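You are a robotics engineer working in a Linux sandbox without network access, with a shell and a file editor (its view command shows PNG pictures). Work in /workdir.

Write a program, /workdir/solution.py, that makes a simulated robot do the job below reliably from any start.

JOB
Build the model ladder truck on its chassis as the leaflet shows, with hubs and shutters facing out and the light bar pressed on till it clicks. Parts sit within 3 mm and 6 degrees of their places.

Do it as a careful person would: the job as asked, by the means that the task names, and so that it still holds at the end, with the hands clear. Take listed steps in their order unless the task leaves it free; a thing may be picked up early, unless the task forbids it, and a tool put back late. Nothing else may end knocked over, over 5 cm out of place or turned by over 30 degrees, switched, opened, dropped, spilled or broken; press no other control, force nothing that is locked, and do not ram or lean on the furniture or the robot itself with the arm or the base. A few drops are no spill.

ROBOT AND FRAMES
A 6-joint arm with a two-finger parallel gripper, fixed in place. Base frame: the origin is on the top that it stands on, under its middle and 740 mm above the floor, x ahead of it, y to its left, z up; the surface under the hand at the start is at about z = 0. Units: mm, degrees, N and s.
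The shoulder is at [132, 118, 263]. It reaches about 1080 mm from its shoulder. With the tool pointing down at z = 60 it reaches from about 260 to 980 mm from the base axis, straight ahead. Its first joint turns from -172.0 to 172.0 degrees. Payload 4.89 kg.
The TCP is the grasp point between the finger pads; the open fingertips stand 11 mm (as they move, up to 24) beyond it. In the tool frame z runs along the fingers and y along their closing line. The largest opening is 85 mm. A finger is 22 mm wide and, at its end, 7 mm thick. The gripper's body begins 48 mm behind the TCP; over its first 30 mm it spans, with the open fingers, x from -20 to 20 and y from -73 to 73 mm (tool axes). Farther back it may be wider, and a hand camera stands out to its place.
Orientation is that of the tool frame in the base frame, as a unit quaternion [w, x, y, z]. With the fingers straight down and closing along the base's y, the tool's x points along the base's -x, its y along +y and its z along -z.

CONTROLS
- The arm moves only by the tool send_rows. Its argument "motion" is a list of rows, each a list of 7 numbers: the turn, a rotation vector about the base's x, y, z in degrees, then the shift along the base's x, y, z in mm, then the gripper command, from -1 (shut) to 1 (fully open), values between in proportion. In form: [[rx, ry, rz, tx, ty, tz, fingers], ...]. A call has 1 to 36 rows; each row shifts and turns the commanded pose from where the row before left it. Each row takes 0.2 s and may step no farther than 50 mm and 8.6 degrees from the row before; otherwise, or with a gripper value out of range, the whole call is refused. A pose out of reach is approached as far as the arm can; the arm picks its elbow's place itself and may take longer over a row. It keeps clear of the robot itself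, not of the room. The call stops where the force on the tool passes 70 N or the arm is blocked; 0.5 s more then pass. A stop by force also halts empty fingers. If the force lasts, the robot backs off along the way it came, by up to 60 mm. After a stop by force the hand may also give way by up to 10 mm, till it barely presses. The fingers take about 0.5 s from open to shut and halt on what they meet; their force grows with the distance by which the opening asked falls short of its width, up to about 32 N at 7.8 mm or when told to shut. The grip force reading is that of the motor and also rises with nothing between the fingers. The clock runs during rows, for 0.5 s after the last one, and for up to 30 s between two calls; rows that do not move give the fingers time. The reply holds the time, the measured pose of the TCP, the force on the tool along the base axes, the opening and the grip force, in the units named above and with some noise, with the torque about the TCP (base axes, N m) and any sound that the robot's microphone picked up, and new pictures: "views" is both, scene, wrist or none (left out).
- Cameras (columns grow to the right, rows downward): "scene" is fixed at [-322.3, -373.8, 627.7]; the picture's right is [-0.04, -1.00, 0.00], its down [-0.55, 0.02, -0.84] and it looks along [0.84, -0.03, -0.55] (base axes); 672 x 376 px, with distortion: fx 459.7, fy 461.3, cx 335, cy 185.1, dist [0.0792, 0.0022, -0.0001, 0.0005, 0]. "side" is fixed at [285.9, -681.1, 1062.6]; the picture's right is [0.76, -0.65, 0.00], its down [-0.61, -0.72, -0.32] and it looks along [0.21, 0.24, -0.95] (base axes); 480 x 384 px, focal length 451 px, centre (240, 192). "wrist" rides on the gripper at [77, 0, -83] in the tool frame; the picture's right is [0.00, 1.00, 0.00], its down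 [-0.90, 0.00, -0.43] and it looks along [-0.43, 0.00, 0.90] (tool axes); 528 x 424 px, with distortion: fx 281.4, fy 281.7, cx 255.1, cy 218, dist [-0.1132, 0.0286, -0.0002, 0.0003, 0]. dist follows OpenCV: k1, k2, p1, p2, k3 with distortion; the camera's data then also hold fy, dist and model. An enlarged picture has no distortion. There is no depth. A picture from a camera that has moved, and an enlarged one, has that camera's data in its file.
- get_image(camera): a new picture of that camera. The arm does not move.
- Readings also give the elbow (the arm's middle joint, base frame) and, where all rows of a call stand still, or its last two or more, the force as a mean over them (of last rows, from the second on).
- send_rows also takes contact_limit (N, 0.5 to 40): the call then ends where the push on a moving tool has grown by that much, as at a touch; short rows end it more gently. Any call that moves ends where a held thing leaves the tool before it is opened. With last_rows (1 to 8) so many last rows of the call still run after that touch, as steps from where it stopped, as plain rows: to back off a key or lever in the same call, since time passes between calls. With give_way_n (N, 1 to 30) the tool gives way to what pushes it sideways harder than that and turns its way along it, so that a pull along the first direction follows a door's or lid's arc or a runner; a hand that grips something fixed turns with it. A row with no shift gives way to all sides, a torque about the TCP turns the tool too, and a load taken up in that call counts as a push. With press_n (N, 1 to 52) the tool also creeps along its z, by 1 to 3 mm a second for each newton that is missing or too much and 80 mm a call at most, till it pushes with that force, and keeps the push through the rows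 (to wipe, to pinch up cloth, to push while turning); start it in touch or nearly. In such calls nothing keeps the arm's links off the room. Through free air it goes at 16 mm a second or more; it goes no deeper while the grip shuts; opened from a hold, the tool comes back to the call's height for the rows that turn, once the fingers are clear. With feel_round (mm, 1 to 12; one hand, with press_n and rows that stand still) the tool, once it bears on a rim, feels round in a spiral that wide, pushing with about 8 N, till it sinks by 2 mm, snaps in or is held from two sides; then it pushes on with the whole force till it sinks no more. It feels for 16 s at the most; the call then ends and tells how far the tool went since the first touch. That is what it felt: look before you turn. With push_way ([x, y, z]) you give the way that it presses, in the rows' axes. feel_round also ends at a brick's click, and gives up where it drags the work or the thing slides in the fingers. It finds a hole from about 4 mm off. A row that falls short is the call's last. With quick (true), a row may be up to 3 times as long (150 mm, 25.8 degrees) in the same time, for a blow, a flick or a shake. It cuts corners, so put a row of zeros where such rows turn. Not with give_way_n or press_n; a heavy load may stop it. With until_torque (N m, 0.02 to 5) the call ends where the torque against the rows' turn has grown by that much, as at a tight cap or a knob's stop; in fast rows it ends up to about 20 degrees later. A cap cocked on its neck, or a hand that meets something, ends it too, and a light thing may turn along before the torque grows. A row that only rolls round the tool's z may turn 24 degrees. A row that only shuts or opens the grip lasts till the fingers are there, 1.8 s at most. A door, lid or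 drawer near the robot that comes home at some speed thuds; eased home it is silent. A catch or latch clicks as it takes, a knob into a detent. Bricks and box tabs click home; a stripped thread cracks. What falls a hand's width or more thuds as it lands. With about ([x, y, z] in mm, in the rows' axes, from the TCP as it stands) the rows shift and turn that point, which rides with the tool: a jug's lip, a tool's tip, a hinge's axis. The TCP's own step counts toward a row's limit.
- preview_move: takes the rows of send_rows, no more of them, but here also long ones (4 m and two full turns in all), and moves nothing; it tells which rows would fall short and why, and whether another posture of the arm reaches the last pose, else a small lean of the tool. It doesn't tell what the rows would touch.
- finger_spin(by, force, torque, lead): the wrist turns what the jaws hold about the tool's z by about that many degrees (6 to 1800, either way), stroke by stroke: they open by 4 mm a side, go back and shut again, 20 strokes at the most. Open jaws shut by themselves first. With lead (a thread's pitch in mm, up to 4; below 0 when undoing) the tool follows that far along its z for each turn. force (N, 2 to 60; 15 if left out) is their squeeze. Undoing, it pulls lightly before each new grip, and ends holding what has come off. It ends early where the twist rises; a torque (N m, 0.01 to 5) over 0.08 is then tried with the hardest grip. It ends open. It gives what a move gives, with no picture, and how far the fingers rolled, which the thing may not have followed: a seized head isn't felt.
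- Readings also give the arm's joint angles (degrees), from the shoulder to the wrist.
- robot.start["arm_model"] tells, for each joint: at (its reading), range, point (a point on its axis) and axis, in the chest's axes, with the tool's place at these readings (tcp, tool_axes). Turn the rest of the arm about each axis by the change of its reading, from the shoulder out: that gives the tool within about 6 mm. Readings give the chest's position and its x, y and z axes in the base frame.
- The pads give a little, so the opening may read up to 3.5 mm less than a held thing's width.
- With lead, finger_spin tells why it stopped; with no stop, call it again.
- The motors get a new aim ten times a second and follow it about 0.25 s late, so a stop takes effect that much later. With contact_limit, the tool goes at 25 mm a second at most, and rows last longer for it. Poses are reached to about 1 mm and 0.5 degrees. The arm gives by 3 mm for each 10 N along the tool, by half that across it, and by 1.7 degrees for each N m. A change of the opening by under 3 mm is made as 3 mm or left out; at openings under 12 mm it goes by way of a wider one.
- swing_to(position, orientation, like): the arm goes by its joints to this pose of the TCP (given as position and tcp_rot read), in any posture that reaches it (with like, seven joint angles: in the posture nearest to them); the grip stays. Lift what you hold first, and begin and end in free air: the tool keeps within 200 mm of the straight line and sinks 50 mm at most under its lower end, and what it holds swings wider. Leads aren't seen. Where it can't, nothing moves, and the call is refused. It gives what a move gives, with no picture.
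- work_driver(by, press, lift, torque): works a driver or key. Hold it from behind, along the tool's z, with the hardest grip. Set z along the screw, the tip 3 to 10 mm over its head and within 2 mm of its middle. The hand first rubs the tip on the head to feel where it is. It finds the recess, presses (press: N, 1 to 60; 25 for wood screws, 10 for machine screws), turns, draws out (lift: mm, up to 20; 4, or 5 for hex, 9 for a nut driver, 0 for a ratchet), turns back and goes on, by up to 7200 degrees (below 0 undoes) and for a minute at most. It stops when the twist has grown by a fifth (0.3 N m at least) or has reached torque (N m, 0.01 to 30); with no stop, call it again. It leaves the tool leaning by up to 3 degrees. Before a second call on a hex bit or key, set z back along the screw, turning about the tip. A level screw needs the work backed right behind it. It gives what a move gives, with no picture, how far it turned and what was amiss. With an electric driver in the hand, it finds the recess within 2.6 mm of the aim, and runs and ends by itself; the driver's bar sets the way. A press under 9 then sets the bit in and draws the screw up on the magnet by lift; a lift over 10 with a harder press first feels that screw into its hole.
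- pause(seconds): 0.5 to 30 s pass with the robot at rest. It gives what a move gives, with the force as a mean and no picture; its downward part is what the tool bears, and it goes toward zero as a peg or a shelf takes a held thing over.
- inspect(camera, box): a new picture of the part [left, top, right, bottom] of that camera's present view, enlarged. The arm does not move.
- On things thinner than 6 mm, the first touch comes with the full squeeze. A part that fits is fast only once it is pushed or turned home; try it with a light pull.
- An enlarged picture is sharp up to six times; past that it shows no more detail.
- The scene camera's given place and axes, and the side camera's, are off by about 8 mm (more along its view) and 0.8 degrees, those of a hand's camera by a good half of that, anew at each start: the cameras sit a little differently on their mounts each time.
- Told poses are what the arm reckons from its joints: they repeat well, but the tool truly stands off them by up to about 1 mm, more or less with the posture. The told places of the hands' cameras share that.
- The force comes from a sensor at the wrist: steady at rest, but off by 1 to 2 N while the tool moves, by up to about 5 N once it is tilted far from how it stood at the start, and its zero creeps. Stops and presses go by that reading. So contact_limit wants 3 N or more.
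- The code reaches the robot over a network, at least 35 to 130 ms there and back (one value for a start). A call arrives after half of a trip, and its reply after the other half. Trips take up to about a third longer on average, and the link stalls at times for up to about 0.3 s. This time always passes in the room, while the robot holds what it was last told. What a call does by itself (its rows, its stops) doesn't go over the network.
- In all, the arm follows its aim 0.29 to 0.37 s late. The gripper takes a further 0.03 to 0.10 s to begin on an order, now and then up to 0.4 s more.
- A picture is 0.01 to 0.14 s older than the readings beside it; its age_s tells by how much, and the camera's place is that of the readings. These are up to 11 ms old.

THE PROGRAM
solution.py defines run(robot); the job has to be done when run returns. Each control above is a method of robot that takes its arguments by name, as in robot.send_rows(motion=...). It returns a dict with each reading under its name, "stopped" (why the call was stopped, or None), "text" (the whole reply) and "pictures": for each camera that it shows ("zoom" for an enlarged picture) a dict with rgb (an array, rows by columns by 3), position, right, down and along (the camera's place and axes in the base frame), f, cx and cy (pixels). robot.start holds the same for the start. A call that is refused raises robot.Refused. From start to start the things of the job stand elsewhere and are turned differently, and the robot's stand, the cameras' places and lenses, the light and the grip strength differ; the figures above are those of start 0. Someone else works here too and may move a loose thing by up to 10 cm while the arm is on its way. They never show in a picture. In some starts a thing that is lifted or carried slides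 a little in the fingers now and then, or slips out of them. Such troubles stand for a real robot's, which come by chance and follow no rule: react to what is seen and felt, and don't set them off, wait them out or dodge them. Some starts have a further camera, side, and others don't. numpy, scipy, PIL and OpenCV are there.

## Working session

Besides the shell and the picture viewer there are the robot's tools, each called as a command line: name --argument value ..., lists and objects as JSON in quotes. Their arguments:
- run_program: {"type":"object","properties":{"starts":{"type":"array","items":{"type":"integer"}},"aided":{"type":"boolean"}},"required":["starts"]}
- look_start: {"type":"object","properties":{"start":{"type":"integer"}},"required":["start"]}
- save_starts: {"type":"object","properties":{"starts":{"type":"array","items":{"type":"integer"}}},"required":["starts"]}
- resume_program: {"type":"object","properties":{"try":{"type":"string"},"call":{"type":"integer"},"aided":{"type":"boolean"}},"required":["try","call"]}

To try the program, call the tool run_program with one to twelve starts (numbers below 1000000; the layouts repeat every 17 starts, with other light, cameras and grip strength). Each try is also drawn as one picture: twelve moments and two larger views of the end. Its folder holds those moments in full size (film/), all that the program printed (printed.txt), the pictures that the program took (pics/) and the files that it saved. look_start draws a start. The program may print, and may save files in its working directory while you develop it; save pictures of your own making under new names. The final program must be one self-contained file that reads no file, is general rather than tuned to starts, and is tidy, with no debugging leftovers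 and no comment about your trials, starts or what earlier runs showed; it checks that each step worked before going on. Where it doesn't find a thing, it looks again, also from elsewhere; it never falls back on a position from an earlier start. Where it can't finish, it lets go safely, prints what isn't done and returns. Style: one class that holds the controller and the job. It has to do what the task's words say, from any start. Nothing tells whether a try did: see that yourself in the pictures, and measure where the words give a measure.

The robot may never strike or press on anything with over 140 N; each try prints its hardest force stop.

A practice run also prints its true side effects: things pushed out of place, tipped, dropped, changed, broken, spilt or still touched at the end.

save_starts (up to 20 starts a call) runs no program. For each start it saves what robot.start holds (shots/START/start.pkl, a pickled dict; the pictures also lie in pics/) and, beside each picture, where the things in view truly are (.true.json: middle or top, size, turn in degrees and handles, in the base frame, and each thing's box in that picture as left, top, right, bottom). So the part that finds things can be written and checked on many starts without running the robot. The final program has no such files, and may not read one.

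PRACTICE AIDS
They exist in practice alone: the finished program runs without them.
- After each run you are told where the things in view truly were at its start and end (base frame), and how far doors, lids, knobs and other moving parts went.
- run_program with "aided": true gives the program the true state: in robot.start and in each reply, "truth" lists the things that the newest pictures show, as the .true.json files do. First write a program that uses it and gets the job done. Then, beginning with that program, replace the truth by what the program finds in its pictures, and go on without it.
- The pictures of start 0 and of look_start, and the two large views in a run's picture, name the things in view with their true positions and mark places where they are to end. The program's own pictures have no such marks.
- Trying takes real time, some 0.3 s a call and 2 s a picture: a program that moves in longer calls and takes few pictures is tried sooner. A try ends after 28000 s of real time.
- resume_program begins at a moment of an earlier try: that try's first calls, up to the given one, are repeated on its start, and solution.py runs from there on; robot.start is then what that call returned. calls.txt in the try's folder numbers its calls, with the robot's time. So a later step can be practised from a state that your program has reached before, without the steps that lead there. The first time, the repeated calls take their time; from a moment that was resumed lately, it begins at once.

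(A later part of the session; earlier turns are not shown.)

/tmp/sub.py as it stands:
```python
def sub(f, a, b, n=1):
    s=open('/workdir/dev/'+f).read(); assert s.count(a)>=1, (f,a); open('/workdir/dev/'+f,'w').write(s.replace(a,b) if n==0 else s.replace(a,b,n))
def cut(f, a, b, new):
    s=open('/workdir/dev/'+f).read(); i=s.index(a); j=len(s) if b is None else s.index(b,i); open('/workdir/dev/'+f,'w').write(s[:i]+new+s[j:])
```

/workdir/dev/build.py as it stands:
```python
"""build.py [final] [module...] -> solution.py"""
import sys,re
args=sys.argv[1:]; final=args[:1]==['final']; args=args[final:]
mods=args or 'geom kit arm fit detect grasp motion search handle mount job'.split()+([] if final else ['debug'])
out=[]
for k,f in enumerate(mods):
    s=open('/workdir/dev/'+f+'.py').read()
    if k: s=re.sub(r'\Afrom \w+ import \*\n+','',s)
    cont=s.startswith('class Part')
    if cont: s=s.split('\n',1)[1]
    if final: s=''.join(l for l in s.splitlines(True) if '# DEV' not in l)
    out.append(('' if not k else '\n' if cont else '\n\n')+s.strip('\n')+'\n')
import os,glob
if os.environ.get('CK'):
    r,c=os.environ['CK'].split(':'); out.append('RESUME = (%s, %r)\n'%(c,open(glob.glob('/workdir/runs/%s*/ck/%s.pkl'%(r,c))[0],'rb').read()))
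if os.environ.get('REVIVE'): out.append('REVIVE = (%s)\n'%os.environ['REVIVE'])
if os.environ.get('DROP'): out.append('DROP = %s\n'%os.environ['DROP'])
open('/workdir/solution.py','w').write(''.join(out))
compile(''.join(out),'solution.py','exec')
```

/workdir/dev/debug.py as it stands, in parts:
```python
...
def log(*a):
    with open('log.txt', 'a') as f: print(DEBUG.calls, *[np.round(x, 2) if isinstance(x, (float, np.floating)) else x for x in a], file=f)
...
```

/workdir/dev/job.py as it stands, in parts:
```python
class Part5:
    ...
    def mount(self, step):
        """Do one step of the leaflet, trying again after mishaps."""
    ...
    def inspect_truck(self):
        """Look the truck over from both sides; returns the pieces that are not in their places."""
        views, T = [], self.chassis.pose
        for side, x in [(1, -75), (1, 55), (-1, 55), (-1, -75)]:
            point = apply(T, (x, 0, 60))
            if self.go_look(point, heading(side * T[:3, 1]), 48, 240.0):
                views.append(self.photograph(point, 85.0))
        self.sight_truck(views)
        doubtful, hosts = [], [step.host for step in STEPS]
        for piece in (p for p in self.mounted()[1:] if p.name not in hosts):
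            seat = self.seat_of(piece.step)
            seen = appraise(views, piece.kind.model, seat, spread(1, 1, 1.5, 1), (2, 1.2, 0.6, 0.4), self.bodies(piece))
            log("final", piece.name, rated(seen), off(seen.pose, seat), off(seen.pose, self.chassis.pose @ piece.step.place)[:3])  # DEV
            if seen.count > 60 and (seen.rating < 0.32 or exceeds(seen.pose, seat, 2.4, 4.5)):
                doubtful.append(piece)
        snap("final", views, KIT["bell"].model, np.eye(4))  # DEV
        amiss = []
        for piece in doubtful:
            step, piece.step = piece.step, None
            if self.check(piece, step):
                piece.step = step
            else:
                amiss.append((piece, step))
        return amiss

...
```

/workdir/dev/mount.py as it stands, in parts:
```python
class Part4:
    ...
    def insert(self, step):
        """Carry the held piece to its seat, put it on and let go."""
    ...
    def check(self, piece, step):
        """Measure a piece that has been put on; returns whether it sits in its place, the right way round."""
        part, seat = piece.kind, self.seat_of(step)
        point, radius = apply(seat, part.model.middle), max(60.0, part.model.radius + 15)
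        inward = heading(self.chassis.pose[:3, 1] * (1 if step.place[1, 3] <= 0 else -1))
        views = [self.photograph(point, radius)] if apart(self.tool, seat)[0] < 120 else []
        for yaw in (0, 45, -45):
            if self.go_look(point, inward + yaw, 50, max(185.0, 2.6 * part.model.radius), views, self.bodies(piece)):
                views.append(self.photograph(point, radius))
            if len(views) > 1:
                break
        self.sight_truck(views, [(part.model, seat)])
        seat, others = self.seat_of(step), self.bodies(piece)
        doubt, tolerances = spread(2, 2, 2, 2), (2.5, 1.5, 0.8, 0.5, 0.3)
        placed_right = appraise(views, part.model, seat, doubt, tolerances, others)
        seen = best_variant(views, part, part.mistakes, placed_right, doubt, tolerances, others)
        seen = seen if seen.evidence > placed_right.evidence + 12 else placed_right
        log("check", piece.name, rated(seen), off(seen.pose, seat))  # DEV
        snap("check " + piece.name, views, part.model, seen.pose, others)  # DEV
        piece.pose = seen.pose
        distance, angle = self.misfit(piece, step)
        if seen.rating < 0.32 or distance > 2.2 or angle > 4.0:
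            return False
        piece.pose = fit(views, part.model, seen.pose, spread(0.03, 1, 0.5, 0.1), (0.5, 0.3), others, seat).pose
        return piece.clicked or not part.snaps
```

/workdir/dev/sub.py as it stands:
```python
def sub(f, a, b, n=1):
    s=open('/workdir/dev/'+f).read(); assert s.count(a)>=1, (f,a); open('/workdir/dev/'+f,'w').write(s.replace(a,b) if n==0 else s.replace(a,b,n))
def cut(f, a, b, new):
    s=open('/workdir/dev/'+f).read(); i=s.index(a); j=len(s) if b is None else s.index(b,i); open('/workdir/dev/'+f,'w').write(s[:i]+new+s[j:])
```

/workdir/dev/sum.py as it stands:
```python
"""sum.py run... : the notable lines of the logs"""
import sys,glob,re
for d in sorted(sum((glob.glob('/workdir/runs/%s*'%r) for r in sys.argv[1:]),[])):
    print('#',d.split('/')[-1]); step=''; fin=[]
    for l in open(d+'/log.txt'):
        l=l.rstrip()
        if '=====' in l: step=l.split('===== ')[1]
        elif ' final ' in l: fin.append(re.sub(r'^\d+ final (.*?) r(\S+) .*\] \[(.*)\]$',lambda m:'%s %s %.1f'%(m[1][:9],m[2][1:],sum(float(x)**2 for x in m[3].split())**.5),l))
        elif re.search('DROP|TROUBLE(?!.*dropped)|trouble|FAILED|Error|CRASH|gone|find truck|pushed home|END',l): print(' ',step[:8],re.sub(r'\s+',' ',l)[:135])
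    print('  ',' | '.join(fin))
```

```bash
cd /workdir; cat > dev/stat_check.py <<'E'
import re,glob,collections,numpy as np,sys
d=collections.defaultdict(list)
for f in sorted(glob.glob('runs/0[3-9]*/log.txt')):
    if f<'runs/033': continue
    for l in open(f):
        m=re.search(r'(check|final) (.*?) r(\d\S+) .*?\[([^\]]*)\]',l)
        if m:
            try: v=[float(x) for x in m.group(4).replace(',',' ').split()]
            except: continue
            d[m.group(1),m.group(2)].append((float(m.group(3)),v,f.split('/')[1]))
for k,v in sorted(d.items()):
    dist=np.array([np.linalg.norm(x[1][:3]) for x in v]); r=np.array([x[0] for x in v])
    print(k,len(v),'dist med %.1f'%np.median(dist),'top',np.round(np.sort(dist)[-4:],1),'rating low',np.round(np.sort(r)[:2],2))
E
python dev/stat_check.py; grep -h "check locker" runs/03[3-8]*/log.txt | head -40; cat dev/kit.py | sed -n 1,230p
```

```text
('check', 'bell') 12 dist med 0.5 top [0.7 0.7 0.7 1.3] rating low [0.62 0.66]
('check', 'bumper') 12 dist med 0.5 top [0.6 0.6 0.8 0.8] rating low [0.41 0.67]
('check', 'cab floor') 12 dist med 0.5 top [0.6 0.6 0.7 0.7] rating low [0.63 0.64]
('check', 'cab roof') 12 dist med 0.5 top [0.5 0.6 0.7 0.8] rating low [0.43 0.56]
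('check', 'cab shell') 12 dist med 0.5 top [0.7 0.8 0.8 0.9] rating low [0.72 0.72]
('check', 'deck') 13 dist med 0.7 top [0.8 0.8 1.  1.1] rating low [0.46 0.6 ]
('check', 'ladder rest') 13 dist med 0.5 top [0.6 0.6 0.7 0.7] rating low [0.61 0.68]
('check', 'light bar') 16 dist med 0.6 top [1.  1.4 1.5 1.8] rating low [0.68 0.72]
('check', 'locker') 27 dist med 0.5 top [0.8 0.9 2.  2.5] rating low [0.53 0.59]
('check', 'lower ladder') 13 dist med 0.9 top [0.9 0.9 1.  1.1] rating low [0.54 0.62]
('check', 'pivot') 13 dist med 0.7 top [0.9 1.2 1.2 1.4] rating low [0.7  0.71]
('check', 'pump house') 12 dist med 0.5 top [0.5 0.6 0.7 0.8] rating low [0.42 0.61]
('check', 'tank') 12 dist med 0.6 top [0.7 0.8 0.8 1.1] rating low [0.71 0.72]
('check', 'upper ladder') 13 dist med 0.8 top [1.  1.1 1.1 1.2] rating low [0.47 0.57]
('check', 'wheel') 48 dist med 0.6 top [0.9 0.9 1.  1.3] rating low [0.56 0.57]
('final', 'bell') 13 dist med 0.6 top [0.7 0.8 0.9 1.2] rating low [0.6  0.63]
('final', 'ladder rest') 13 dist med 0.6 top [1.  1.1 1.1 1.2] rating low [0.64 0.66]
('final', 'light bar') 13 dist med 0.7 top [0.8 0.8 0.8 1. ] rating low [0.68 0.7 ]
('final', 'locker') 26 dist med 1.6 top [2.1 2.1 2.2 2.3] rating low [0.45 0.49]
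('final', 'pivot') 13 dist med 0.8 top [0.9 1.1 1.2 1.2] rating low [0.69 0.69]
('final', 'upper ladder') 13 dist med 0.7 top [1.1 1.2 1.3 1.5] rating low [0.58 0.64]
('final', 'wheel') 52 dist med 0.4 top [1.1 1.2 1.2 1.7] rating low [0.43 0.47]
718 check locker r0.63 s0.72 c0.88 n565 lead 227 [-0.3  -0.1   0.09  0.52  0.1   0.  ]
757 check locker r0.64 s0.74 c0.86 n564 lead 225 [ 0.35  0.06  0.06  0.84  0.04 -0.03]
625 check locker r0.65 s0.74 c0.88 n534 lead 192 [ 0.4   0.28 -0.07  0.27 -0.05 -0.07]
689 check locker r0.65 s0.75 c0.87 n557 lead 238 [-0.29  0.08 -0.12  0.6   0.08  0.14]
574 check locker r0.68 s0.76 c0.89 n539 lead 194 [-0.09 -0.19 -0.01  0.48 -0.01  0.02]
857 check locker r0.68 s0.77 c0.88 n592 lead 201 [ 0.22 -0.39 -0.08 -0.12 -0.05  0.02]
1061 check locker r0.67 s0.74 c0.90 n565 lead 256 [-0.47  0.16 -0.    0.26  0.18  0.63]
615 check locker r0.64 s0.76 c0.84 n546 lead 154 [ 0.13 -0.01  0.23  0.48 -0.22 -0.22]
652 check locker r0.64 s0.75 c0.86 n565 lead 257 [-0.11  0.34 -0.04  0.68  0.21  0.2 ]
707 check locker r0.65 s0.76 c0.86 n591 lead 187 [-0.05 -0.06  0.39  0.39 -0.01 -0.08]
777 check locker r0.64 s0.74 c0.87 n557 lead 248 [-0.52  0.38 -0.15  0.29  0.09  0.21]
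736 check locker r0.60 s0.75 c0.81 n582 lead 223 [ 0.39  0.67 -0.26  0.69  0.08 -0.01]
586 check locker r0.59 s0.68 c0.87 n540 lead 141 [ 0.26  0.06 -0.12  0.15 -0.08 -0.04]
623 check locker r0.66 s0.75 c0.87 n565 lead 241 [-0.21  0.51 -0.07  0.54  0.19  0.44]
621 check locker r0.66 s0.71 c0.92 n540 lead 198 [-0.14  0.21  0.14  0.3  -0.11  0.05]
660 check locker r0.65 s0.74 c0.87 n561 lead 251 [ 0.16  0.47 -0.19  0.33  0.26  0.36]
667 check locker r0.66 s0.77 c0.86 n590 lead 197 [-0.22  0.12  0.06  0.22 -0.05 -0.1 ]
704 check locker r0.67 s0.77 c0.87 n542 lead 246 [ 0.4   0.72 -0.27  0.61  0.08 -0.09]
923 check locker r0.67 s0.77 c0.87 n545 lead 179 [-0.5  -0.47 -0.03  0.16 -0.1  -0.04]
986 check locker r0.64 s0.73 c0.88 n561 lead 234 [-0.26  0.43 -0.1   1.03  0.25  0.12]
574 check locker r0.65 s0.75 c0.87 n542 lead 172 [-0.02 -0.16  0.05  0.33 -0.11  0.17]
655 check locker r0.65 s0.78 c0.84 n611 lead 260 [-0.11  0.79 -0.09  0.54 -0.11 -0.03]
639 check locker r0.68 s0.76 c0.90 n541 lead 203 [-0.26 -0.33 -0.34  0.32 -0.01  0.04]
675 check locker r0.65 s0.75 c0.87 n611 lead 260 [ 0.48  0.26 -0.16  0.89  0.07  0.05]
254 check locker r0.59 s0.70 c0.84 n549 lead 184 [ 2.46 -0.08  0.09  0.58  0.06  0.04]
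291 check locker r0.53 s0.68 c0.79 n722 lead 253 [ 1.93 -0.23  0.17  0.25  0.89  0.61]
396 check locker r0.66 s0.78 c0.85 n551 lead 243 [-0.37  0.68 -0.08  0.5  -0.03  0.03]
from geom import *


# ---------------------------------------------------------------- the kit
# Each part has its origin in the middle of its underside; mounted, its x points to the truck's rear.

COLOURS = 10
BLACK, SILVER, WHITE, RED, BLUE, YELLOW, TAN, GREY, CHROME, RUBBER = range(COLOURS)
SIDES = (1, -1)
FRONT_AXLE, REAR_AXLE = -72.0, 52.0
FACES = [np.eye(3), turn("x", 90), turn("x", -90), turn("y", 90), turn("y", -90), turn("x", 180)]


def spans(*extents):
    return np.array([sorted(s) if np.ndim(s) else (-s, s) for s in extents], float)


def blocks(*extents):
    """Boxes for clearance checks; the rows of each are its middle, half size and three axes."""
    limits = [spans(*e) for e in extents]
    return np.array([np.vstack([s.mean(1), np.ptp(s, axis=1) / 2, np.eye(3)]) for s in limits])


def distinct(rotations, alike):
    """Those of the rotations that lay a part on different sides."""
    kept = []
    for R in rotations:
        if not any(R[2] @ T[:3, :3] @ other[2] > 0.99 for T in alike for other in kept):
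            kept.append(R)
    return kept


def tumbles(bulk):
    """The quarter and half turns that leave the outline of a part's largest block much the same."""
    middle, half = bulk[np.prod(bulk[:, 1], axis=1).argmax(), :2]
    rotations = [turn("z", yaw) @ face for face in FACES for yaw in (0, 90, 180, 270)][1:]
    return [pose(middle - R @ middle, R) for R in rotations if np.abs(np.abs(R) @ half - half).max() < 2.6]


def kind(model, extents, holds=(), alike=(), **details):
    """A kind of part: its looks, its bulk, the pairs of faces to hold it by, the turns that leave it alike."""
    record = Record(model=model, bulk=blocks(*extents), alike=[np.eye(4), *alike],
                    holds=[Record(axis="xyz".index(axis), patch=spans(*patch)) for axis, *patch in holds],
                    entry=6.0, way=np.array([0.0, 0.0, -1.0]), let_go=0.0, squeeze=5.3, snaps=False, mistakes=[])
    record.faces, record.tumbles = distinct(FACES, record.alike), tumbles(record.bulk)
    record.stance = np.ptp(record.holds[0].patch[1]) - 9 if holds else 0.0
    vars(record).update(details)
    return record


def about(axis, *angles, point=(0, 0, 0)):
    return [pose(point - turn(axis, a) @ point, turn(axis, a)) for a in angles]


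def chassis_kind():
    base, frame, nose = (145, 55, (0, 14)), ((-102, 110), 17, (23.5, 44)), ((-121, -100), 17, (23.5, 30))
    outriggers = [((x - 9, x + 9), (17 * k, 29 * k), (28, 44)) for x in (5, 99) for k in SIDES]
    pegs = [(x, 0, 44) for x in (-88, -56, 17, 87)]
    pegs += [(x, y * k, z) for x, y, z in [(-24, 10, 44), (5, 22.3, 44), (99, 22.3, 44), (-112, 11, 30)] for k in SIDES]
    axles = [(x, k) for x in (FRONT_AXLE, REAR_AXLE) for k in SIDES]
    model = shape(box(*base, GREY, 0.5), box(145, (-49.8, -46.6), (14, 14.05), YELLOW),
                  box(145, (46.6, 49.8), (14, 14.05), WHITE),
                  *[box(*e, BLACK, 0.5) for e in [frame, nose, *outriggers]], *[peg(*p, SILVER) for p in pegs],
                  *[peg(x, 17 * k, 29, SILVER, height=10.6, rotation=turn("x", -90 * k)) for x, k in axles])
    studs = [((x - 2.5, x + 2.5), (y - 2.5, y + 2.5), (z, z + 6)) for x, y, z in pegs]
    stubs = [((x - 2.5, x + 2.5), (17 * k, 27.6 * k), (26.5, 31.5)) for x, k in axles]
    return kind(model, [base, frame, nose, *outriggers, *studs, *stubs], mistakes=about("z", 180))


def wheel_kind():
    axle = pose((0, 0, 14), turn("x", 90))
    model = shape(lathe([(12.7, -6.5), (14, -5.2), (14, 5.2), (12.7, 6.5)], RUBBER, axle, 32),
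                  lathe([(9, 6.5), (9, 6.6)], CHROME, axle), lathe([(3.8, 6.6), (3.8, 7)], CHROME, axle))
    return kind(model, [(14, 6.5, (0, 28))], [("x", 14, 5.2, (9, 19))],
                about("y", *range(15, 360, 15), point=np.array([0, 0, 14])),
                mistakes=about("z", 180), way=np.array([0.0, 1.0, 0.0]), entry=10.0)


def cradle_kind():
    walls = [(17.3, (7.2 * k, 12.15 * k), (0, 5.8)) for k in SIDES]
    walls += [((12.3 * k, 17.3 * k), 12.15, (0, 5.8)) for k in SIDES]
    return kind(shape(*[box(*e, TAN) for e in walls]), [(17.3, 12.15, (0, 5.8))], alike=about("z", 180))


def bumper_kind():
    outline = [(9, -29), (9, 29), (-4, 29), (-9, 23), (-9, -23), (-4, -29)]
    model = shape(prism(outline, (0, 12), SILVER, 0.3), peg(0, -20, 12, SILVER, 2.0, chamfer=1.1))
    return kind(model, [(9, 29, (0, 12)), (2, (-22, -18), (12, 18))],
                [("y", (-4, 9), 29, (0, 12)), ("x", 9, 23, (0, 12))], mistakes=about("z", 180))


def floor_kind():
    plate, step, dash = (30, 29, (0, 3)), (26.5, 25.3, (3, 8.6)), ((-24, -19), 22, (8.6, 20.2))
    seats = [e for x in (0.3, 22.2) for e in [((x - 14, x), 21, (8.6, 14.6)), ((x - 4, x), 21, (14.6, 29))]]
    model = shape(box(*plate, GREY, 0.3), box(*step, GREY, 0.7), box(*dash, BLACK, 1.0),
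                  *[box(*e, TAN, 1.0) for e in seats])
    return kind(model, [plate, step, dash, ((-13.7, 22.2), 21, (8.6, 29))],
                [("y", *step), ("x", *step), ("y", *plate)], mistakes=about("z", 90, 180, 270), stance=20.0)


def shell_kind():
    walls = [((27.1, 30), 29, (0, 38)), ((-30, -27.1), 29, (0, 18.7)), ((-30, -27.1), 29, (33, 38))]
    for k in SIDES:
        y = (26.1 * k, 29 * k)
        walls += [(30, y, (0, 18.7)), (30, y, (33, 38)), ((-30, -27.1), (25 * k, 29 * k), (0, 38))]
        walls += [(x, y, (0, 38)) for x in [(-30, -24.2), (-1, 3.8), (24.2, 30)]]
    model = shape(*[box(*e, RED) for e in walls], box((-30.3, -30), 14, (1.3, 14.5), SILVER),
                  *[box(29.8, (29 * k, 29.05 * k), (1.8, 5), WHITE) for k in SIDES])
    body = (30, 29, (0, 38))
    return kind(model, [body], [("y", *body), ("x", *body)], mistakes=about("z", 90, 180, 270))


def bell_kind():
    profile = [(8.7, 0), (8.7, 1), (6.2, 5), (5.6, 8.4), (5.6, 12.8), (3.7, 16.3)]
    model = shape(*[lathe(profile[i:i + 2], YELLOW) for i in range(5)], lathe([(1.85, 16.3), (1.85, 18.3)], YELLOW))
    return kind(model, [(6.5, 8.7, (0, 6.5)), (8.7, 5.6, (0, 6.5)), (5.6, 5.6, (6.5, 18.3))],
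                [("y", 2.5, 5.6, (8, 13)), ("y", 2, 8.7, (-1, 2))], about("z", *range(15, 360, 15)),
                faces=[np.eye(3), turn("y", 104), turn("y", -104)])


def roof_kind():
    plug, slab = (26.5, 25.4, (0, 4.3)), (30, 29, (4.3, 11.3))
    model = shape(box(*plug, WHITE, 0.5), box(*slab, WHITE, 2.0), *[peg(-19, 14 * k, 11.3, WHITE) for k in SIDES])
    return kind(model, [plug, slab, ((-21.5, -16.5), 16.5, (11.3, 17.3))], [("y", *slab), ("x", *slab)],
                mistakes=about("z", 90, 180, 270))


def house_kind():
    body = (16, 29, (0, 36))
    model = shape(box(*body, SILVER, 0.3), *[peg(0, 9 * k, 36, SILVER, chamfer=1.1) for k in SIDES],
                  *[box(14, (29 * k, 29.05 * k), (2, 34), BLACK) for k in SIDES])
    return kind(model, [body, (2.5, 11.5, (36, 42))], [("y", *body), ("x", *body)], about("z", 180))


def tank_kind():
    body = (58, 15, (0, 28))
    model = shape(box(*body, BLUE, 0.3), *[peg(35 * k, 0, 28, BLUE, chamfer=1.1) for k in SIDES])
    return kind(model, [body, *[((32.5 * k, 37.5 * k), 2.5, (28, 34)) for k in SIDES]],
                [("y", *body), ("z", *body)], about("z", 180), squeeze=3.8)


def locker_kind():
    body = (58, 6.7, (0, 28))
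    shutters = [box((x - 18, x + 18), (-6.9, -6.7), (2, 26), SILVER) for x in (-38, 0, 38)]
    handles = [box((x - 5.6, x + 5.6), (-7.0, -6.9), (4.5, 6.2), BLACK) for x in (-38, 0, 38)]
    holes = [lathe([(2.9, -0.02), (2.9, 0)], BLACK, pose((47 * k, 0, 0)), 12) for k in SIDES]
    model = shape(box(*body, RED, 0.3), *shutters, *handles, *holes)
    return kind(model, [body], [("y", *body), ("z", *body)], mistakes=about("z", 180), let_go=4.0)


def deck_kind():
    body = (58, 29, (0, 9))
    model = shape(box(*body, SILVER, 0.3), peg(32, 0, 9, SILVER, 4.0, chamfer=1.1))
    return kind(model, [body, ((28, 36), 4, (9, 15))], [("y", *body), ("z", *body)], mistakes=about("z", 180))


def rest_kind():
    ears = [(6.5, (14.5 * k, 18 * k), (19, 27)) for k in SIDES]
    model = shape(box(6.5, 18, (0, 19), BLACK, 0.5), *[box(*e, BLACK, 0.7) for e in ears])
    return kind(model, [(6.5, 18, (0, 19)), *ears], [("y", 6.5, 18, (0, 27)), ("x", 6.5, 18, (0, 19))], about("z", 180))


def pivot_kind():
    solids = [lathe([(21, 0), (21, 8)], YELLOW, sides=32), box(12, 18, (8, 17.8), YELLOW, 0.6)]
    for k in SIDES:
        solids.append(box(12, (14.5 * k, 18 * k), (17.8, 20), YELLOW, 0.3))
        for j in SIDES:
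            outline = [(2.5 * j, 17.8), (12 * j, 17.8), (12 * j, 29.7), (3.7 * j, 29.7), (2.5 * j, 27.7)][::j]
            solids.append(prism(outline, (14.5 * k, 18 * k), YELLOW, 0.5, pose(rotation=turn("x", 90))))
    upright = (12, 18, (8, 29.7))
    holds = [("y", *upright), ("x", *upright), ("y", 3, 21, (0, 8)), ("x", 21, 3, (0, 8))]
    faces = [np.eye(3), turn("x", 180), turn("x", 98), turn("y", 110)]
    return kind(shape(*solids), [(21, 21, (0, 8)), upright], holds, about("z", 180), faces=faces,
                mistakes=about("z", *range(30, 180, 30)))


def lower_ladder_kind():
    body = (84.3, 13.65, (0, 9.3))
    solids = [box(84.3, (10.75 * k, 13.65 * k), (0, 9.3), WHITE, 0.4) for k in SIDES]
    solids += [box((81.2 * k, 84.3 * k), 13.65, (0, 9.3), WHITE, 0.4) for k in SIDES]
    solids += [box((x - 1.5, x + 1.5), 10.75, (0, 2), WHITE) for x in np.linspace(-70, 70, 12)]
    solids += [lathe([(2, 0), (2, 5)], SILVER, pose((72.2, 13.65 * k, 4.6), turn("x", -90 * k)), 12) for k in SIDES]
    return kind(shape(*solids), [body, ((70.2, 74.2), 18.6, (2.6, 6.6))], [("y", *body), ("z", *body)],
                mistakes=about("z", 180) + [pose((12.7 * k, 0, 0)) for k in SIDES], entry=12.0)


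def upper_ladder_kind():
    body = (80.3, 10.05, (0, 14.2))
    solids = [box(80.3, (7.65 * k, 10.05 * k), (0, 14.2), SILVER, 0.4) for k in SIDES]
    solids += [box((x - 1.35, x + 1.35), 7.65, (0, 1.8), SILVER) for x in np.linspace(-79, 79, 13)]
    return kind(shape(*solids), [body], [("y", *body), ("z", *body)], about("z", 180),
                mistakes=[pose((13.2 * k, 0, 0)) for k in SIDES], entry=9.0)


def bar_kind():
    body = (6.4, 24, (0, 13))
    model = shape(box(6.4, 24, (0, 8.2), BLACK, 0.4), box(6.4, 6, (8.2, 13), WHITE, 1.2),
                  *[box(6.4, (6 * k, 24 * k), (8.2, 13), RED, 1.2) for k in SIDES])
    return kind(model, [body], [("y", *body), ("x", *body)], about("z", 180), snaps=True, stance=0.0)


KIT = {"chassis": chassis_kind(), "cradle": cradle_kind(), "wheel": wheel_kind(), "bumper": bumper_kind(),
       "cab floor": floor_kind(), "bell": bell_kind(), "cab shell": shell_kind(), "cab roof": roof_kind(),
       "pump house": house_kind(), "tank": tank_kind(), "locker": locker_kind(), "deck": deck_kind(),
       "ladder rest": rest_kind(), "pivot": pivot_kind(), "lower ladder": lower_ladder_kind(),
       "light bar": bar_kind(), "upper ladder": upper_ladder_kind()}
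KIT["cradled wheel"] = kind(shape(*KIT["wheel"].model.solids, *KIT["cradle"].model.solids), [(17.3, 12.15, (0, 28))],
                            mistakes=about("z", 180))

# The leaflet's steps in their order: the part, its place and turn on the chassis, and the part that bears it.
STEPS = [Record(name=name, place=pose(at, turn("z", yaw)), host=host) for name, at, yaw, host in [
    ("wheel", (FRONT_AXLE, -24, 15), 0, None), ("wheel", (REAR_AXLE, -24, 15), 0, None),
    ("wheel", (FRONT_AXLE, 24, 15), 180, None), ("wheel", (REAR_AXLE, 24, 15), 180, None),
    ("bumper", (-112, 0, 30), 0, None), ("cab floor", (-72, 0, 44), 0, None),
    ("bell", (-112, -20, 42), 0, "bumper"), ("cab shell", (-72, 0, 47), 0, "cab floor"),
    ("cab roof", (-72, 0, 81), 0, "cab shell"), ("pump house", (-24, 0, 44), 0, None), ("tank", (52, 0, 44), 0, None),
    ("locker", (52, 22.3, 44), 180, None), ("locker", (52, -22.3, 44), 0, None), ("deck", (52, 0, 72), 0, "tank"),
    ("ladder rest", (-24, 0, 80), 0, "pump house"), ("pivot", (84, 0, 81), 0, "deck"),
    ("lower ladder", (11.8, 0, 99), 0, None), ("light bar", (-91, 0, 92.3), 0, "cab roof"),
    ("upper ladder", (11.8, 0, 101), 0, "lower ladder")]]

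# Parts are searched for in this order, so that the plain ones cannot be mistaken for the small ones.
SEARCH_ORDER = ["deck", "cab roof", "pump house", "tank", "locker", "cab shell", "cab floor", "lower ladder",
                "upper ladder", "pivot", "wheel", "bumper", "light bar", "bell", "ladder rest"]

MAT_SIZE = np.array([760.0, 330.0, 9.0])

# The leaflet leans back from its foot, which stands on the table beside a long edge of the mat.
LEAFLET_WIDTH, LEAFLET_LEAN = 420.0, pose(rotation=turn("x", -26))
MAT_SIDE = pose((0, MAT_SIZE[1] / 2, -MAT_SIZE[2]))
```

```bash
cd /workdir; python - <<'E'
import sys; sys.path.insert(0,'dev')
from sub import sub
import os
os.chdir('/workdir')
s=open('dev/mount.py').read(); assert 'distance > 2.2 or' in s
open('dev/mount.py','w').write(s.replace('distance > 2.2 or','distance > 2.6 or'))
s=open('dev/job.py').read(); assert 'seat, 2.4, 4.5' in s
open('dev/job.py','w').write(s.replace('seat, 2.4, 4.5','seat, 2.6, 4.5'))
E
python dev/lint.py; python dev/build.py; wc -l solution.py; grep -c REVIVE solution.py; grep -n "REVIVE\|DROP\|^CK" solution.py | head; free -m; df -h /workdir | tail -1
```

```text
2439 lines; unused ['__init__']
classes ['TruckBuilder']
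undefined set()
fields never read set()
2567 solution.py
2
2533:    elif REVIVE: b = revive(robot, *REVIVE)
2539:DROP = 0.0
2543:    if not DROP or not p or len(path) > 33 or not exceeds(b.target, path[-1], 1.0, 1.0): return
2545:    if id(p) not in DEBUG.left: DEBUG.left[id(p)] = int(DEBUG.rng.integers(4, 42)) if DEBUG.rng.random() < DROP else 10 ** 6
2552:    log('DROP', p.name, 'at', apply(inverse(b.chassis.pose), apply(b.tool @ p.in_hand, p.kind.model.middle)))
2566:REVIVE = None
               total        used        free      shared  buff/cache   available
Mem:            3984         371        3583          13         270        3612
Swap:              0           0           0
/dev/vda        252G  4.9G   77G   6% /
```

run_program --starts '[3411,3413,3414,3415,3416,5101]' --aided false

```text
start 3411: the program ran to its end; ended at 1644 s after 1149 calls; force stops 0; side effects: none; picture: runs/039_start3411/film.png
truly, at the start (base frame, mm): model truck chassis middle [661.0, -428.0, 34.0], turned -45.0 degrees; model wheel middle [521.0, -435.0, 23.0], turned -45.0 degrees; model wheel middle [565.0, -479.0, 23.0], turned -45.0 degrees; model wheel middle [609.0, -522.0, 23.0], turned -45.0 degrees; model wheel middle [653.0, -566.0, 23.0], turned -45.0 degrees; silver bumper middle [331.0, -338.0, 18.0], turned 151.0 degrees; cab floor middle [543.0, -177.0, 22.0], turned 118.0 degrees; red cab shell middle [427.0, -161.0, 28.0], turned 8.0 degrees; white cab roof middle [426.0, -410.0, 18.0], turned 144.0 degrees; silver pump house middle [260.0, -301.0, 30.0], turned 79.0 degrees; blue water tank middle [918.0, -588.0, 26.0], turned -145.0 degrees; red side locker middle [821.0, -614.0, 23.0], turned -45.0 degrees; red side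 locker middle [673.0, -723.0, 23.0], turned -132.0 degrees; silver top deck middle [727.0, -769.0, 17.0], turned 63.0 degrees; yellow ladder pivot middle [700.0, -614.0, 24.0], turned 137.0 degrees; black ladder rest middle [436.0, -312.0, 22.0], turned -143.0 degrees
truly, at the end (base frame, mm): model truck chassis middle [661.0, -428.0, 34.0], turned -45.0 degrees; model wheel middle [593.0, -394.0, 37.0], turned -45.0 degrees; model wheel middle [626.0, -361.0, 37.0], turned 135.0 degrees; model wheel middle [680.0, -483.0, 37.0], turned 136.0 degrees; model wheel middle [714.0, -449.0, 37.0], turned -45.0 degrees; silver bumper middle [581.0, -349.0, 48.0], turned -45.0 degrees; cab floor middle [610.0, -378.0, 68.0], turned -45.0 degrees; red cab shell middle [609.0, -378.0, 75.0], turned -45.0 degrees; white cab roof middle [609.0, -378.0, 99.0], turned -45.0 degrees; silver pump house middle [643.0, -411.0, 74.0], turned -45.0 degrees; blue water tank middle [698.0, -466.0, 70.0], turned 135.0 degrees; red side locker middle [713.0, -450.0, 67.0], turned 135.0 degrees; red side locker middle [682.0, -481.0, 67.0], turned -45.0 degrees; silver top deck middle [697.0, -466.0, 89.0], turned -45.0 degrees; yellow ladder pivot middle [720.0, -488.0, 105.0], turned 135.0 degrees; black ladder rest middle [643.0, -411.0, 102.0], turned 135.0 degrees
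At the tank: the tank has slipped out of the fingers.
While recovering: the tank has left the fingers.
At the pivot: the pivot is not where it was.
The truck is built.

start 3413: the program ran to its end; ended at 1465 s after 1067 calls; force stops 0; side effects: none; picture: runs/039_start3413/film.png
truly, at the start (base frame, mm): model truck chassis middle [554.0, -322.0, 34.0], turned -45.0 degrees; model wheel middle [415.0, -329.0, 23.0], turned -45.0 degrees; model wheel middle [459.0, -373.0, 23.0], turned -45.0 degrees; model wheel middle [503.0, -416.0, 23.0], turned -45.0 degrees; model wheel middle [547.0, -460.0, 23.0], turned -45.0 degrees; silver bumper middle [325.0, -194.0, 18.0], turned 128.0 degrees; cab floor middle [292.0, -70.0, 24.0], turned 50.0 degrees; red cab shell middle [233.0, -230.0, 28.0], turned -112.0 degrees; white cab roof middle [418.0, -118.0, 18.0], turned -37.0 degrees; silver pump house middle [315.0, -414.0, 30.0], turned 3.0 degrees; blue water tank middle [841.0, -499.0, 26.0], turned 171.0 degrees; red side locker middle [715.0, -508.0, 23.0], turned -45.0 degrees; red side locker middle [681.0, -542.0, 23.0], turned -45.0 degrees; silver top deck middle [631.0, -592.0, 17.0], turned -45.0 degrees; yellow ladder pivot middle [554.0, -649.0, 24.0], turned -143.0 degrees; black ladder rest middle [207.0, -144.0, 22.0], turned 19.0 degrees
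truly, at the end (base frame, mm): model truck chassis middle [554.0, -322.0, 34.0], turned -45.0 degrees; model wheel middle [487.0, -288.0, 37.0], turned -45.0 degrees; model wheel middle [520.0, -255.0, 37.0], turned 135.0 degrees; model wheel middle [574.0, -376.0, 37.0], turned 135.0 degrees; model wheel middle [608.0, -342.0, 37.0], turned -45.0 degrees; silver bumper middle [475.0, -243.0, 48.0], turned -45.0 degrees; cab floor middle [504.0, -271.0, 68.0], turned -45.0 degrees; red cab shell middle [504.0, -271.0, 75.0], turned -45.0 degrees; white cab roof middle [503.0, -271.0, 99.0], turned -45.0 degrees; silver pump house middle [538.0, -306.0, 74.0], turned -45.0 degrees; blue water tank middle [591.0, -359.0, 70.0], turned 135.0 degrees; red side locker middle [607.0, -343.0, 67.0], turned 135.0 degrees; red side locker middle [575.0, -375.0, 67.0], turned -45.0 degrees; silver top deck middle [591.0, -359.0, 89.0], turned -45.0 degrees; yellow ladder pivot middle [613.0, -382.0, 105.0], turned 135.0 degrees; black ladder rest middle [538.0, -306.0, 102.0], turned -46.0 degrees
At the cab roof: the cab roof is not where it was.
At the locker: the locker has slipped out of the fingers.
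At the ladder rest: the ladder rest has slipped out of the fingers.
The truck is built.

start 3414: the program ran to its end; ended at 1648 s after 1115 calls; force stops 0; side effects: none; picture: runs/039_start3414/film.png
truly, at the start (base frame, mm): model truck chassis middle [590.0, -428.0, 34.0], turned -45.0 degrees; model wheel middle [450.0, -435.0, 23.0], turned -45.0 degrees; model wheel middle [494.0, -479.0, 23.0], turned -45.0 degrees; model wheel middle [538.0, -522.0, 23.0], turned -45.0 degrees; model wheel middle [582.0, -566.0, 23.0], turned -45.0 degrees; silver bumper middle [476.0, -281.0, 18.0], turned -45.0 degrees; cab floor middle [416.0, -232.0, 24.0], turned -45.0 degrees; red cab shell middle [349.0, -298.0, 28.0], turned -45.0 degrees; white cab roof middle [289.0, -387.0, 18.0], turned 158.0 degrees; silver pump house middle [213.0, -274.0, 30.0], turned 104.0 degrees; blue water tank middle [839.0, -599.0, 26.0], turned -74.0 degrees; red side locker middle [750.0, -614.0, 23.0], turned -45.0 degrees; red side locker middle [715.0, -638.0, 23.0], turned -56.0 degrees; silver top deck middle [667.0, -698.0, 17.0], turned -45.0 degrees; yellow ladder pivot middle [559.0, -714.0, 24.0], turned -118.0 degrees; black ladder rest middle [345.0, -178.0, 22.0], turned -3.0 degrees
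truly, at the end (base frame, mm): model truck chassis middle [590.0, -429.0, 34.0], turned -45.0 degrees; model wheel middle [522.0, -394.0, 37.0], turned -45.0 degrees; model wheel middle [556.0, -360.0, 37.0], turned 135.0 degrees; model wheel middle [610.0, -482.0, 37.0], turned 135.0 degrees; model wheel middle [644.0, -448.0, 37.0], turned -45.0 degrees; silver bumper middle [511.0, -349.0, 48.0], turned -45.0 degrees; cab floor middle [539.0, -378.0, 68.0], turned -45.0 degrees; red cab shell middle [539.0, -377.0, 75.0], turned -45.0 degrees; white cab roof middle [539.0, -377.0, 99.0], turned -45.0 degrees; silver pump house middle [573.0, -412.0, 74.0], turned -45.0 degrees; blue water tank middle [626.0, -465.0, 70.0], turned 135.0 degrees; red side locker middle [643.0, -450.0, 67.0], turned 135.0 degrees; red side locker middle [611.0, -481.0, 67.0], turned -45.0 degrees; silver top deck middle [626.0, -465.0, 89.0], turned -45.0 degrees; yellow ladder pivot middle [648.0, -487.0, 105.0], turned 135.0 degrees; black ladder rest middle [572.0, -412.0, 102.0], turned 135.0 degrees
At the locker: the locker has slipped out of the fingers.
At the locker: the locker has slipped out of the fingers.
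The truck is built.

start 3415: the program ran to its end; ended at 1279 s after 930 calls; force stops 0; side effects: none; picture: runs/039_start3415/film.png
truly, at the start (base frame, mm): model truck chassis middle [554.0, -393.0, 34.0], turned -45.0 degrees; model wheel middle [415.0, -399.0, 23.0], turned -45.0 degrees; model wheel middle [459.0, -443.0, 23.0], turned -45.0 degrees; model wheel middle [503.0, -487.0, 23.0], turned -45.0 degrees; model wheel middle [547.0, -531.0, 23.0], turned -45.0 degrees; silver bumper middle [458.0, -223.0, 18.0], turned 170.0 degrees; cab floor middle [380.0, -197.0, 24.0], turned -45.0 degrees; red cab shell middle [183.0, -282.0, 28.0], turned 139.0 degrees; white cab roof middle [253.0, -391.0, 18.0], turned 153.0 degrees; silver pump house middle [337.0, -99.0, 30.0], turned 8.0 degrees; blue water tank middle [801.0, -546.0, 26.0], turned 53.0 degrees; red side locker middle [715.0, -579.0, 23.0], turned -45.0 degrees; red side locker middle [681.0, -613.0, 23.0], turned -45.0 degrees; silver top deck middle [668.0, -714.0, 17.0], turned -43.0 degrees; yellow ladder pivot middle [583.0, -732.0, 24.0], turned 85.0 degrees; black ladder rest middle [330.0, -361.0, 22.0], turned 81.0 degrees
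truly, at the end (base frame, mm): model truck chassis middle [554.0, -393.0, 34.0], turned -45.0 degrees; model wheel middle [486.0, -359.0, 37.0], turned -45.0 degrees; model wheel middle [520.0, -325.0, 37.0], turned 135.0 degrees; model wheel middle [574.0, -447.0, 37.0], turned 135.0 degrees; model wheel middle [608.0, -413.0, 37.0], turned -45.0 degrees; silver bumper middle [475.0, -314.0, 48.0], turned -45.0 degrees; cab floor middle [504.0, -343.0, 68.0], turned -46.0 degrees; red cab shell middle [504.0, -343.0, 75.0], turned -46.0 degrees; white cab roof middle [503.0, -343.0, 99.0], turned -46.0 degrees; silver pump house middle [537.0, -376.0, 74.0], turned -45.0 degrees; blue water tank middle [592.0, -430.0, 70.0], turned 135.0 degrees; red side locker middle [576.0, -446.0, 67.0], turned -45.0 degrees; red side locker middle [607.0, -414.0, 67.0], turned 135.0 degrees; silver top deck middle [591.0, -430.0, 89.0], turned -45.0 degrees; yellow ladder pivot middle [613.0, -453.0, 105.0], turned 134.0 degrees; black ladder rest middle [538.0, -376.0, 102.0], turned -45.0 degrees
At the bumper: the bumper is not where it was.
The truck is built.

start 3416: the program ran to its end; ended at 1263 s after 892 calls; force stops 0; side effects: none; picture: runs/039_start3416/film.png
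truly, at the start (base frame, mm): model truck chassis middle [625.0, -393.0, 34.0], turned -45.0 degrees; model wheel middle [486.0, -399.0, 23.0], turned -45.0 degrees; model wheel middle [530.0, -443.0, 23.0], turned -45.0 degrees; model wheel middle [573.0, -487.0, 23.0], turned -45.0 degrees; model wheel middle [617.0, -531.0, 23.0], turned -45.0 degrees; silver bumper middle [452.0, -269.0, 18.0], turned 102.0 degrees; cab floor middle [343.0, -173.0, 24.0], turned 7.0 degrees; red cab shell middle [365.0, -349.0, 28.0], turned 135.0 degrees; white cab roof middle [480.0, -153.0, 18.0], turned 72.0 degrees; silver pump house middle [305.0, -395.0, 30.0], turned 129.0 degrees; blue water tank middle [884.0, -564.0, 26.0], turned -165.0 degrees; red side locker middle [786.0, -579.0, 23.0], turned -45.0 degrees; red side locker middle [752.0, -613.0, 23.0], turned -45.0 degrees; silver top deck middle [646.0, -659.0, 17.0], turned -136.0 degrees; yellow ladder pivot middle [711.0, -739.0, 24.0], turned 4.0 degrees; black ladder rest middle [361.0, -452.0, 22.0], turned -25.0 degrees
truly, at the end (base frame, mm): model truck chassis middle [625.0, -393.0, 34.0], turned -45.0 degrees; model wheel middle [558.0, -359.0, 37.0], turned -45.0 degrees; model wheel middle [591.0, -325.0, 37.0], turned 135.0 degrees; model wheel middle [645.0, -446.0, 37.0], turned 135.0 degrees; model wheel middle [679.0, -413.0, 37.0], turned -45.0 degrees; silver bumper middle [546.0, -314.0, 48.0], turned -45.0 degrees; cab floor middle [574.0, -342.0, 68.0], turned -45.0 degrees; red cab shell middle [574.0, -343.0, 75.0], turned -45.0 degrees; white cab roof middle [574.0, -343.0, 99.0], turned -45.0 degrees; silver pump house middle [608.0, -376.0, 74.0], turned -46.0 degrees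; blue water tank middle [662.0, -430.0, 70.0], turned -45.0 degrees; red side locker middle [678.0, -414.0, 67.0], turned 135.0 degrees; red side locker middle [646.0, -446.0, 67.0], turned -45.0 degrees; silver top deck middle [662.0, -431.0, 89.0], turned -45.0 degrees; yellow ladder pivot middle [684.0, -453.0, 105.0], turned -45.0 degrees; black ladder rest middle [608.0, -376.0, 102.0], turned -46.0 degrees
The truck is built.

start 5101: the program ran to its end; ended at 1237 s after 888 calls; force stops 0; side effects: none; picture: runs/039_start5101/film.png
truly, at the start (base frame, mm): model truck chassis middle [590.0, -358.0, 34.0], turned -45.0 degrees; model wheel middle [450.0, -364.0, 23.0], turned -45.0 degrees; model wheel middle [494.0, -408.0, 23.0], turned -45.0 degrees; model wheel middle [538.0, -452.0, 23.0], turned -45.0 degrees; model wheel middle [582.0, -496.0, 23.0], turned -45.0 degrees; silver bumper middle [447.0, -215.0, 18.0], turned -23.0 degrees; cab floor middle [409.0, -93.0, 24.0], turned -95.0 degrees; red cab shell middle [271.0, -155.0, 28.0], turned -153.0 degrees; white cab roof middle [336.0, -231.0, 18.0], turned 115.0 degrees; silver pump house middle [409.0, -287.0, 30.0], turned -45.0 degrees; blue water tank middle [848.0, -508.0, 26.0], turned -9.0 degrees; red side locker middle [784.0, -586.0, 23.0], turned -33.0 degrees; red side locker middle [712.0, -508.0, 23.0], turned 41.0 degrees; silver top deck middle [667.0, -627.0, 17.0], turned -45.0 degrees; yellow ladder pivot middle [559.0, -623.0, 24.0], turned -4.0 degrees; black ladder rest middle [347.0, -321.0, 22.0], turned -42.0 degrees
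truly, at the end (base frame, mm): model truck chassis middle [590.0, -358.0, 34.0], turned -45.0 degrees; model wheel middle [522.0, -324.0, 37.0], turned -45.0 degrees; model wheel middle [556.0, -290.0, 37.0], turned 135.0 degrees; model wheel middle [610.0, -411.0, 37.0], turned 135.0 degrees; model wheel middle [643.0, -378.0, 37.0], turned -45.0 degrees; silver bumper middle [511.0, -278.0, 48.0], turned -45.0 degrees; cab floor middle [539.0, -307.0, 68.0], turned -45.0 degrees; red cab shell middle [539.0, -307.0, 75.0], turned -45.0 degrees; white cab roof middle [539.0, -307.0, 99.0], turned -45.0 degrees; silver pump house middle [573.0, -341.0, 74.0], turned 135.0 degrees; blue water tank middle [627.0, -394.0, 70.0], turned 135.0 degrees; red side locker middle [611.0, -410.0, 67.0], turned -45.0 degrees; red side locker middle [642.0, -378.0, 67.0], turned 135.0 degrees; silver top deck middle [627.0, -394.0, 89.0], turned -45.0 degrees; yellow ladder pivot middle [649.0, -416.0, 105.0], turned -45.0 degrees; black ladder rest middle [573.0, -341.0, 102.0], turned 135.0 degrees
At the bumper: the bumper is not where it was.
The truck is built.
```

```bash
cd /workdir; cat dev/show.py; for s in 3411 3413 3414 3415 3416 5101; do ls runs/039_start$s/pics | tail -12 | tr '\n' ' '; echo; grep -h "leaflet" runs/039_start$s/log.txt | head -3; done; python dev/sum.py 039 | cut -c1-220 | head -80
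```

```text
"""show.py height cols files... -> /tmp/m.png"""
import cv2,numpy as np,sys
h=int(sys.argv[1]); w=int(sys.argv[2]); ims=[cv2.imread(f) for f in sys.argv[3:]]
ims=[cv2.resize(i,None,fx=h/i.shape[0],fy=h/i.shape[0],interpolation=cv2.INTER_AREA if h<i.shape[0] else cv2.INTER_CUBIC) for i in ims]
rows=[np.hstack(ims[k:k+w]) for k in range(0,len(ims),w)]; W=max(r.shape[1] for r in rows)
cv2.imwrite('/tmp/m.png',np.vstack([np.pad(r,((0,0),(0,W-r.shape[1]),(0,0))) for r in rows]))
976_zoom.json 976_zoom.png 984_zoom.json 984_zoom.png 987_zoom.json 987_zoom.png 990_zoom.json 990_zoom.png 993_zoom.json 993_zoom.png 997_zoom.json 997_zoom.png 
87 leaflet 0.89 [ 11.15 193.61  -9.  ] -3.0
983_zoom.json 983_zoom.png 986_zoom.json 986_zoom.png 989_zoom.json 989_zoom.png 992_zoom.json 992_zoom.png 995_zoom.json 995_zoom.png 999_zoom.json 999_zoom.png 
87 leaflet 0.85 [-71.85 217.77  -9.  ] -3.5
970_zoom.json 970_zoom.png 978_zoom.json 978_zoom.png 982_zoom.json 982_zoom.png 987_zoom.json 987_zoom.png 995_zoom.json 995_zoom.png 998_zoom.json 998_zoom.png 
87 leaflet 0.8 [  1.86 178.93  -9.  ] -0.5
970_zoom.json 970_zoom.png 973_zoom.json 973_zoom.png 977_zoom.json 977_zoom.png 980_zoom.json 980_zoom.png 983_zoom.json 983_zoom.png 986_zoom.json 986_zoom.png 
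87 leaflet 0.85 [-72. 196.  -9.] 0.25
932_zoom.json 932_zoom.png 935_zoom.json 935_zoom.png 938_zoom.json 938_zoom.png 941_zoom.json 941_zoom.png 944_zoom.json 944_zoom.png 947_zoom.json 947_zoom.png 
87 leaflet 0.88 [-42.9 212.5  -9. ] 2.25
927_zoom.json 927_zoom.png 930_zoom.json 930_zoom.png 933_zoom.json 933_zoom.png 936_zoom.json 936_zoom.png 939_zoom.json 939_zoom.png 942_zoom.json 942_zoom.png 
87 leaflet 0.86 [-86.  204.1  -9. ] -1.0
# 039_start3411
  tank 490 TROUBLE the tank has slipped out of the fingers
  tank 497 more trouble the tank has left the fingers
  pivot 940 TROUBLE the pivot is not where it was
  end 1149 END real 2457 s
   wheel .62 0.7 | wheel .63 0.0 | wheel .53 0.8 | wheel .62 0.2 | bell .64 0.9 | locker .58 1.7 | locker .56 0.7 | ladder st 0.8 | pivot .71 0.1 | light bar .73 0.8 | upper lad .67 1.0
# 039_start3413
  cab roof 412 TROUBLE the cab roof is not where it was
  locker 647 TROUBLE the locker has slipped out of the fingers
  ladder r 820 TROUBLE the ladder rest has slipped out of the fingers
  end 1067 END real 2098 s
   wheel .63 0.1 | wheel .58 0.2 | wheel .53 0.1 | wheel .60 0.2 | bell .63 0.9 | locker .53 1.9 | locker .62 1.3 | ladder st 0.7 | pivot .70 0.7 | light bar .70 0.8 | upper lad .69 0.2
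# 039_start3414
  locker 635 TROUBLE the locker has slipped out of the fingers
  locker 724 TROUBLE the locker has slipped out of the fingers
  end 1115 END real 2296 s
   wheel .54 0.7 | wheel .61 0.2 | wheel .43 0.7 | wheel .59 0.3 | bell .68 0.7 | locker .56 0.3 | locker .60 1.4 | ladder st 0.4 | pivot .71 1.1 | light bar .72 1.1 | upper lad .65 1.2
# 039_start3415
  bumper 260 TROUBLE the bumper is not where it was
  end 930 END real 2098 s
   wheel .63 0.2 | wheel .60 0.6 | wheel .59 1.1 | wheel .59 0.1 | bell .59 0.6 | locker .56 0.6 | locker .55 1.0 | ladder st 1.3 | pivot .73 0.4 | light bar .72 0.8 | upper lad .66 0.7
# 039_start3416
  end 892 END real 1968 s
   wheel .59 0.3 | wheel .60 0.5 | wheel .53 0.4 | wheel .57 0.4 | bell .64 0.6 | locker .56 0.5 | locker .57 1.3 | ladder st 0.7 | pivot .73 0.2 | light bar .75 0.8 | upper lad .66 0.7
# 039_start5101
  bumper 260 TROUBLE the bumper is not where it was
  end 888 END real 1798 s
   wheel .61 0.2 | wheel .62 0.2 | wheel .54 0.9 | wheel .59 0.2 | bell .67 0.7 | locker .49 1.5 | locker .59 1.9 | ladder st 0.4 | pivot .72 1.3 | light bar .73 0.8 | upper lad .67 0.5
```

```bash
cd /workdir; cat > dev/last4.sh <<'E'
#!/bin/bash
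# last4.sh RUN start... -> /tmp/m.png : the last four zoom pictures of each
r=$1; shift; f=""
for s in "$@"; do f="$f $(ls runs/${r}_start$s/pics/*_zoom.png | sort -V | tail -4)"; done
python dev/show.py 440 4 $f
E
chmod +x dev/last4.sh; dev/last4.sh 039 3411 3413 3414; cp /tmp/m.png /tmp/m1.png; dev/last4.sh 039 3415 3416 5101; cp /tmp/m.png /tmp/m2.png; python -c "
import cv2; print(cv2.imread('/tmp/m1.png').shape)"
```

```text
(1320, 2188, 3)
```

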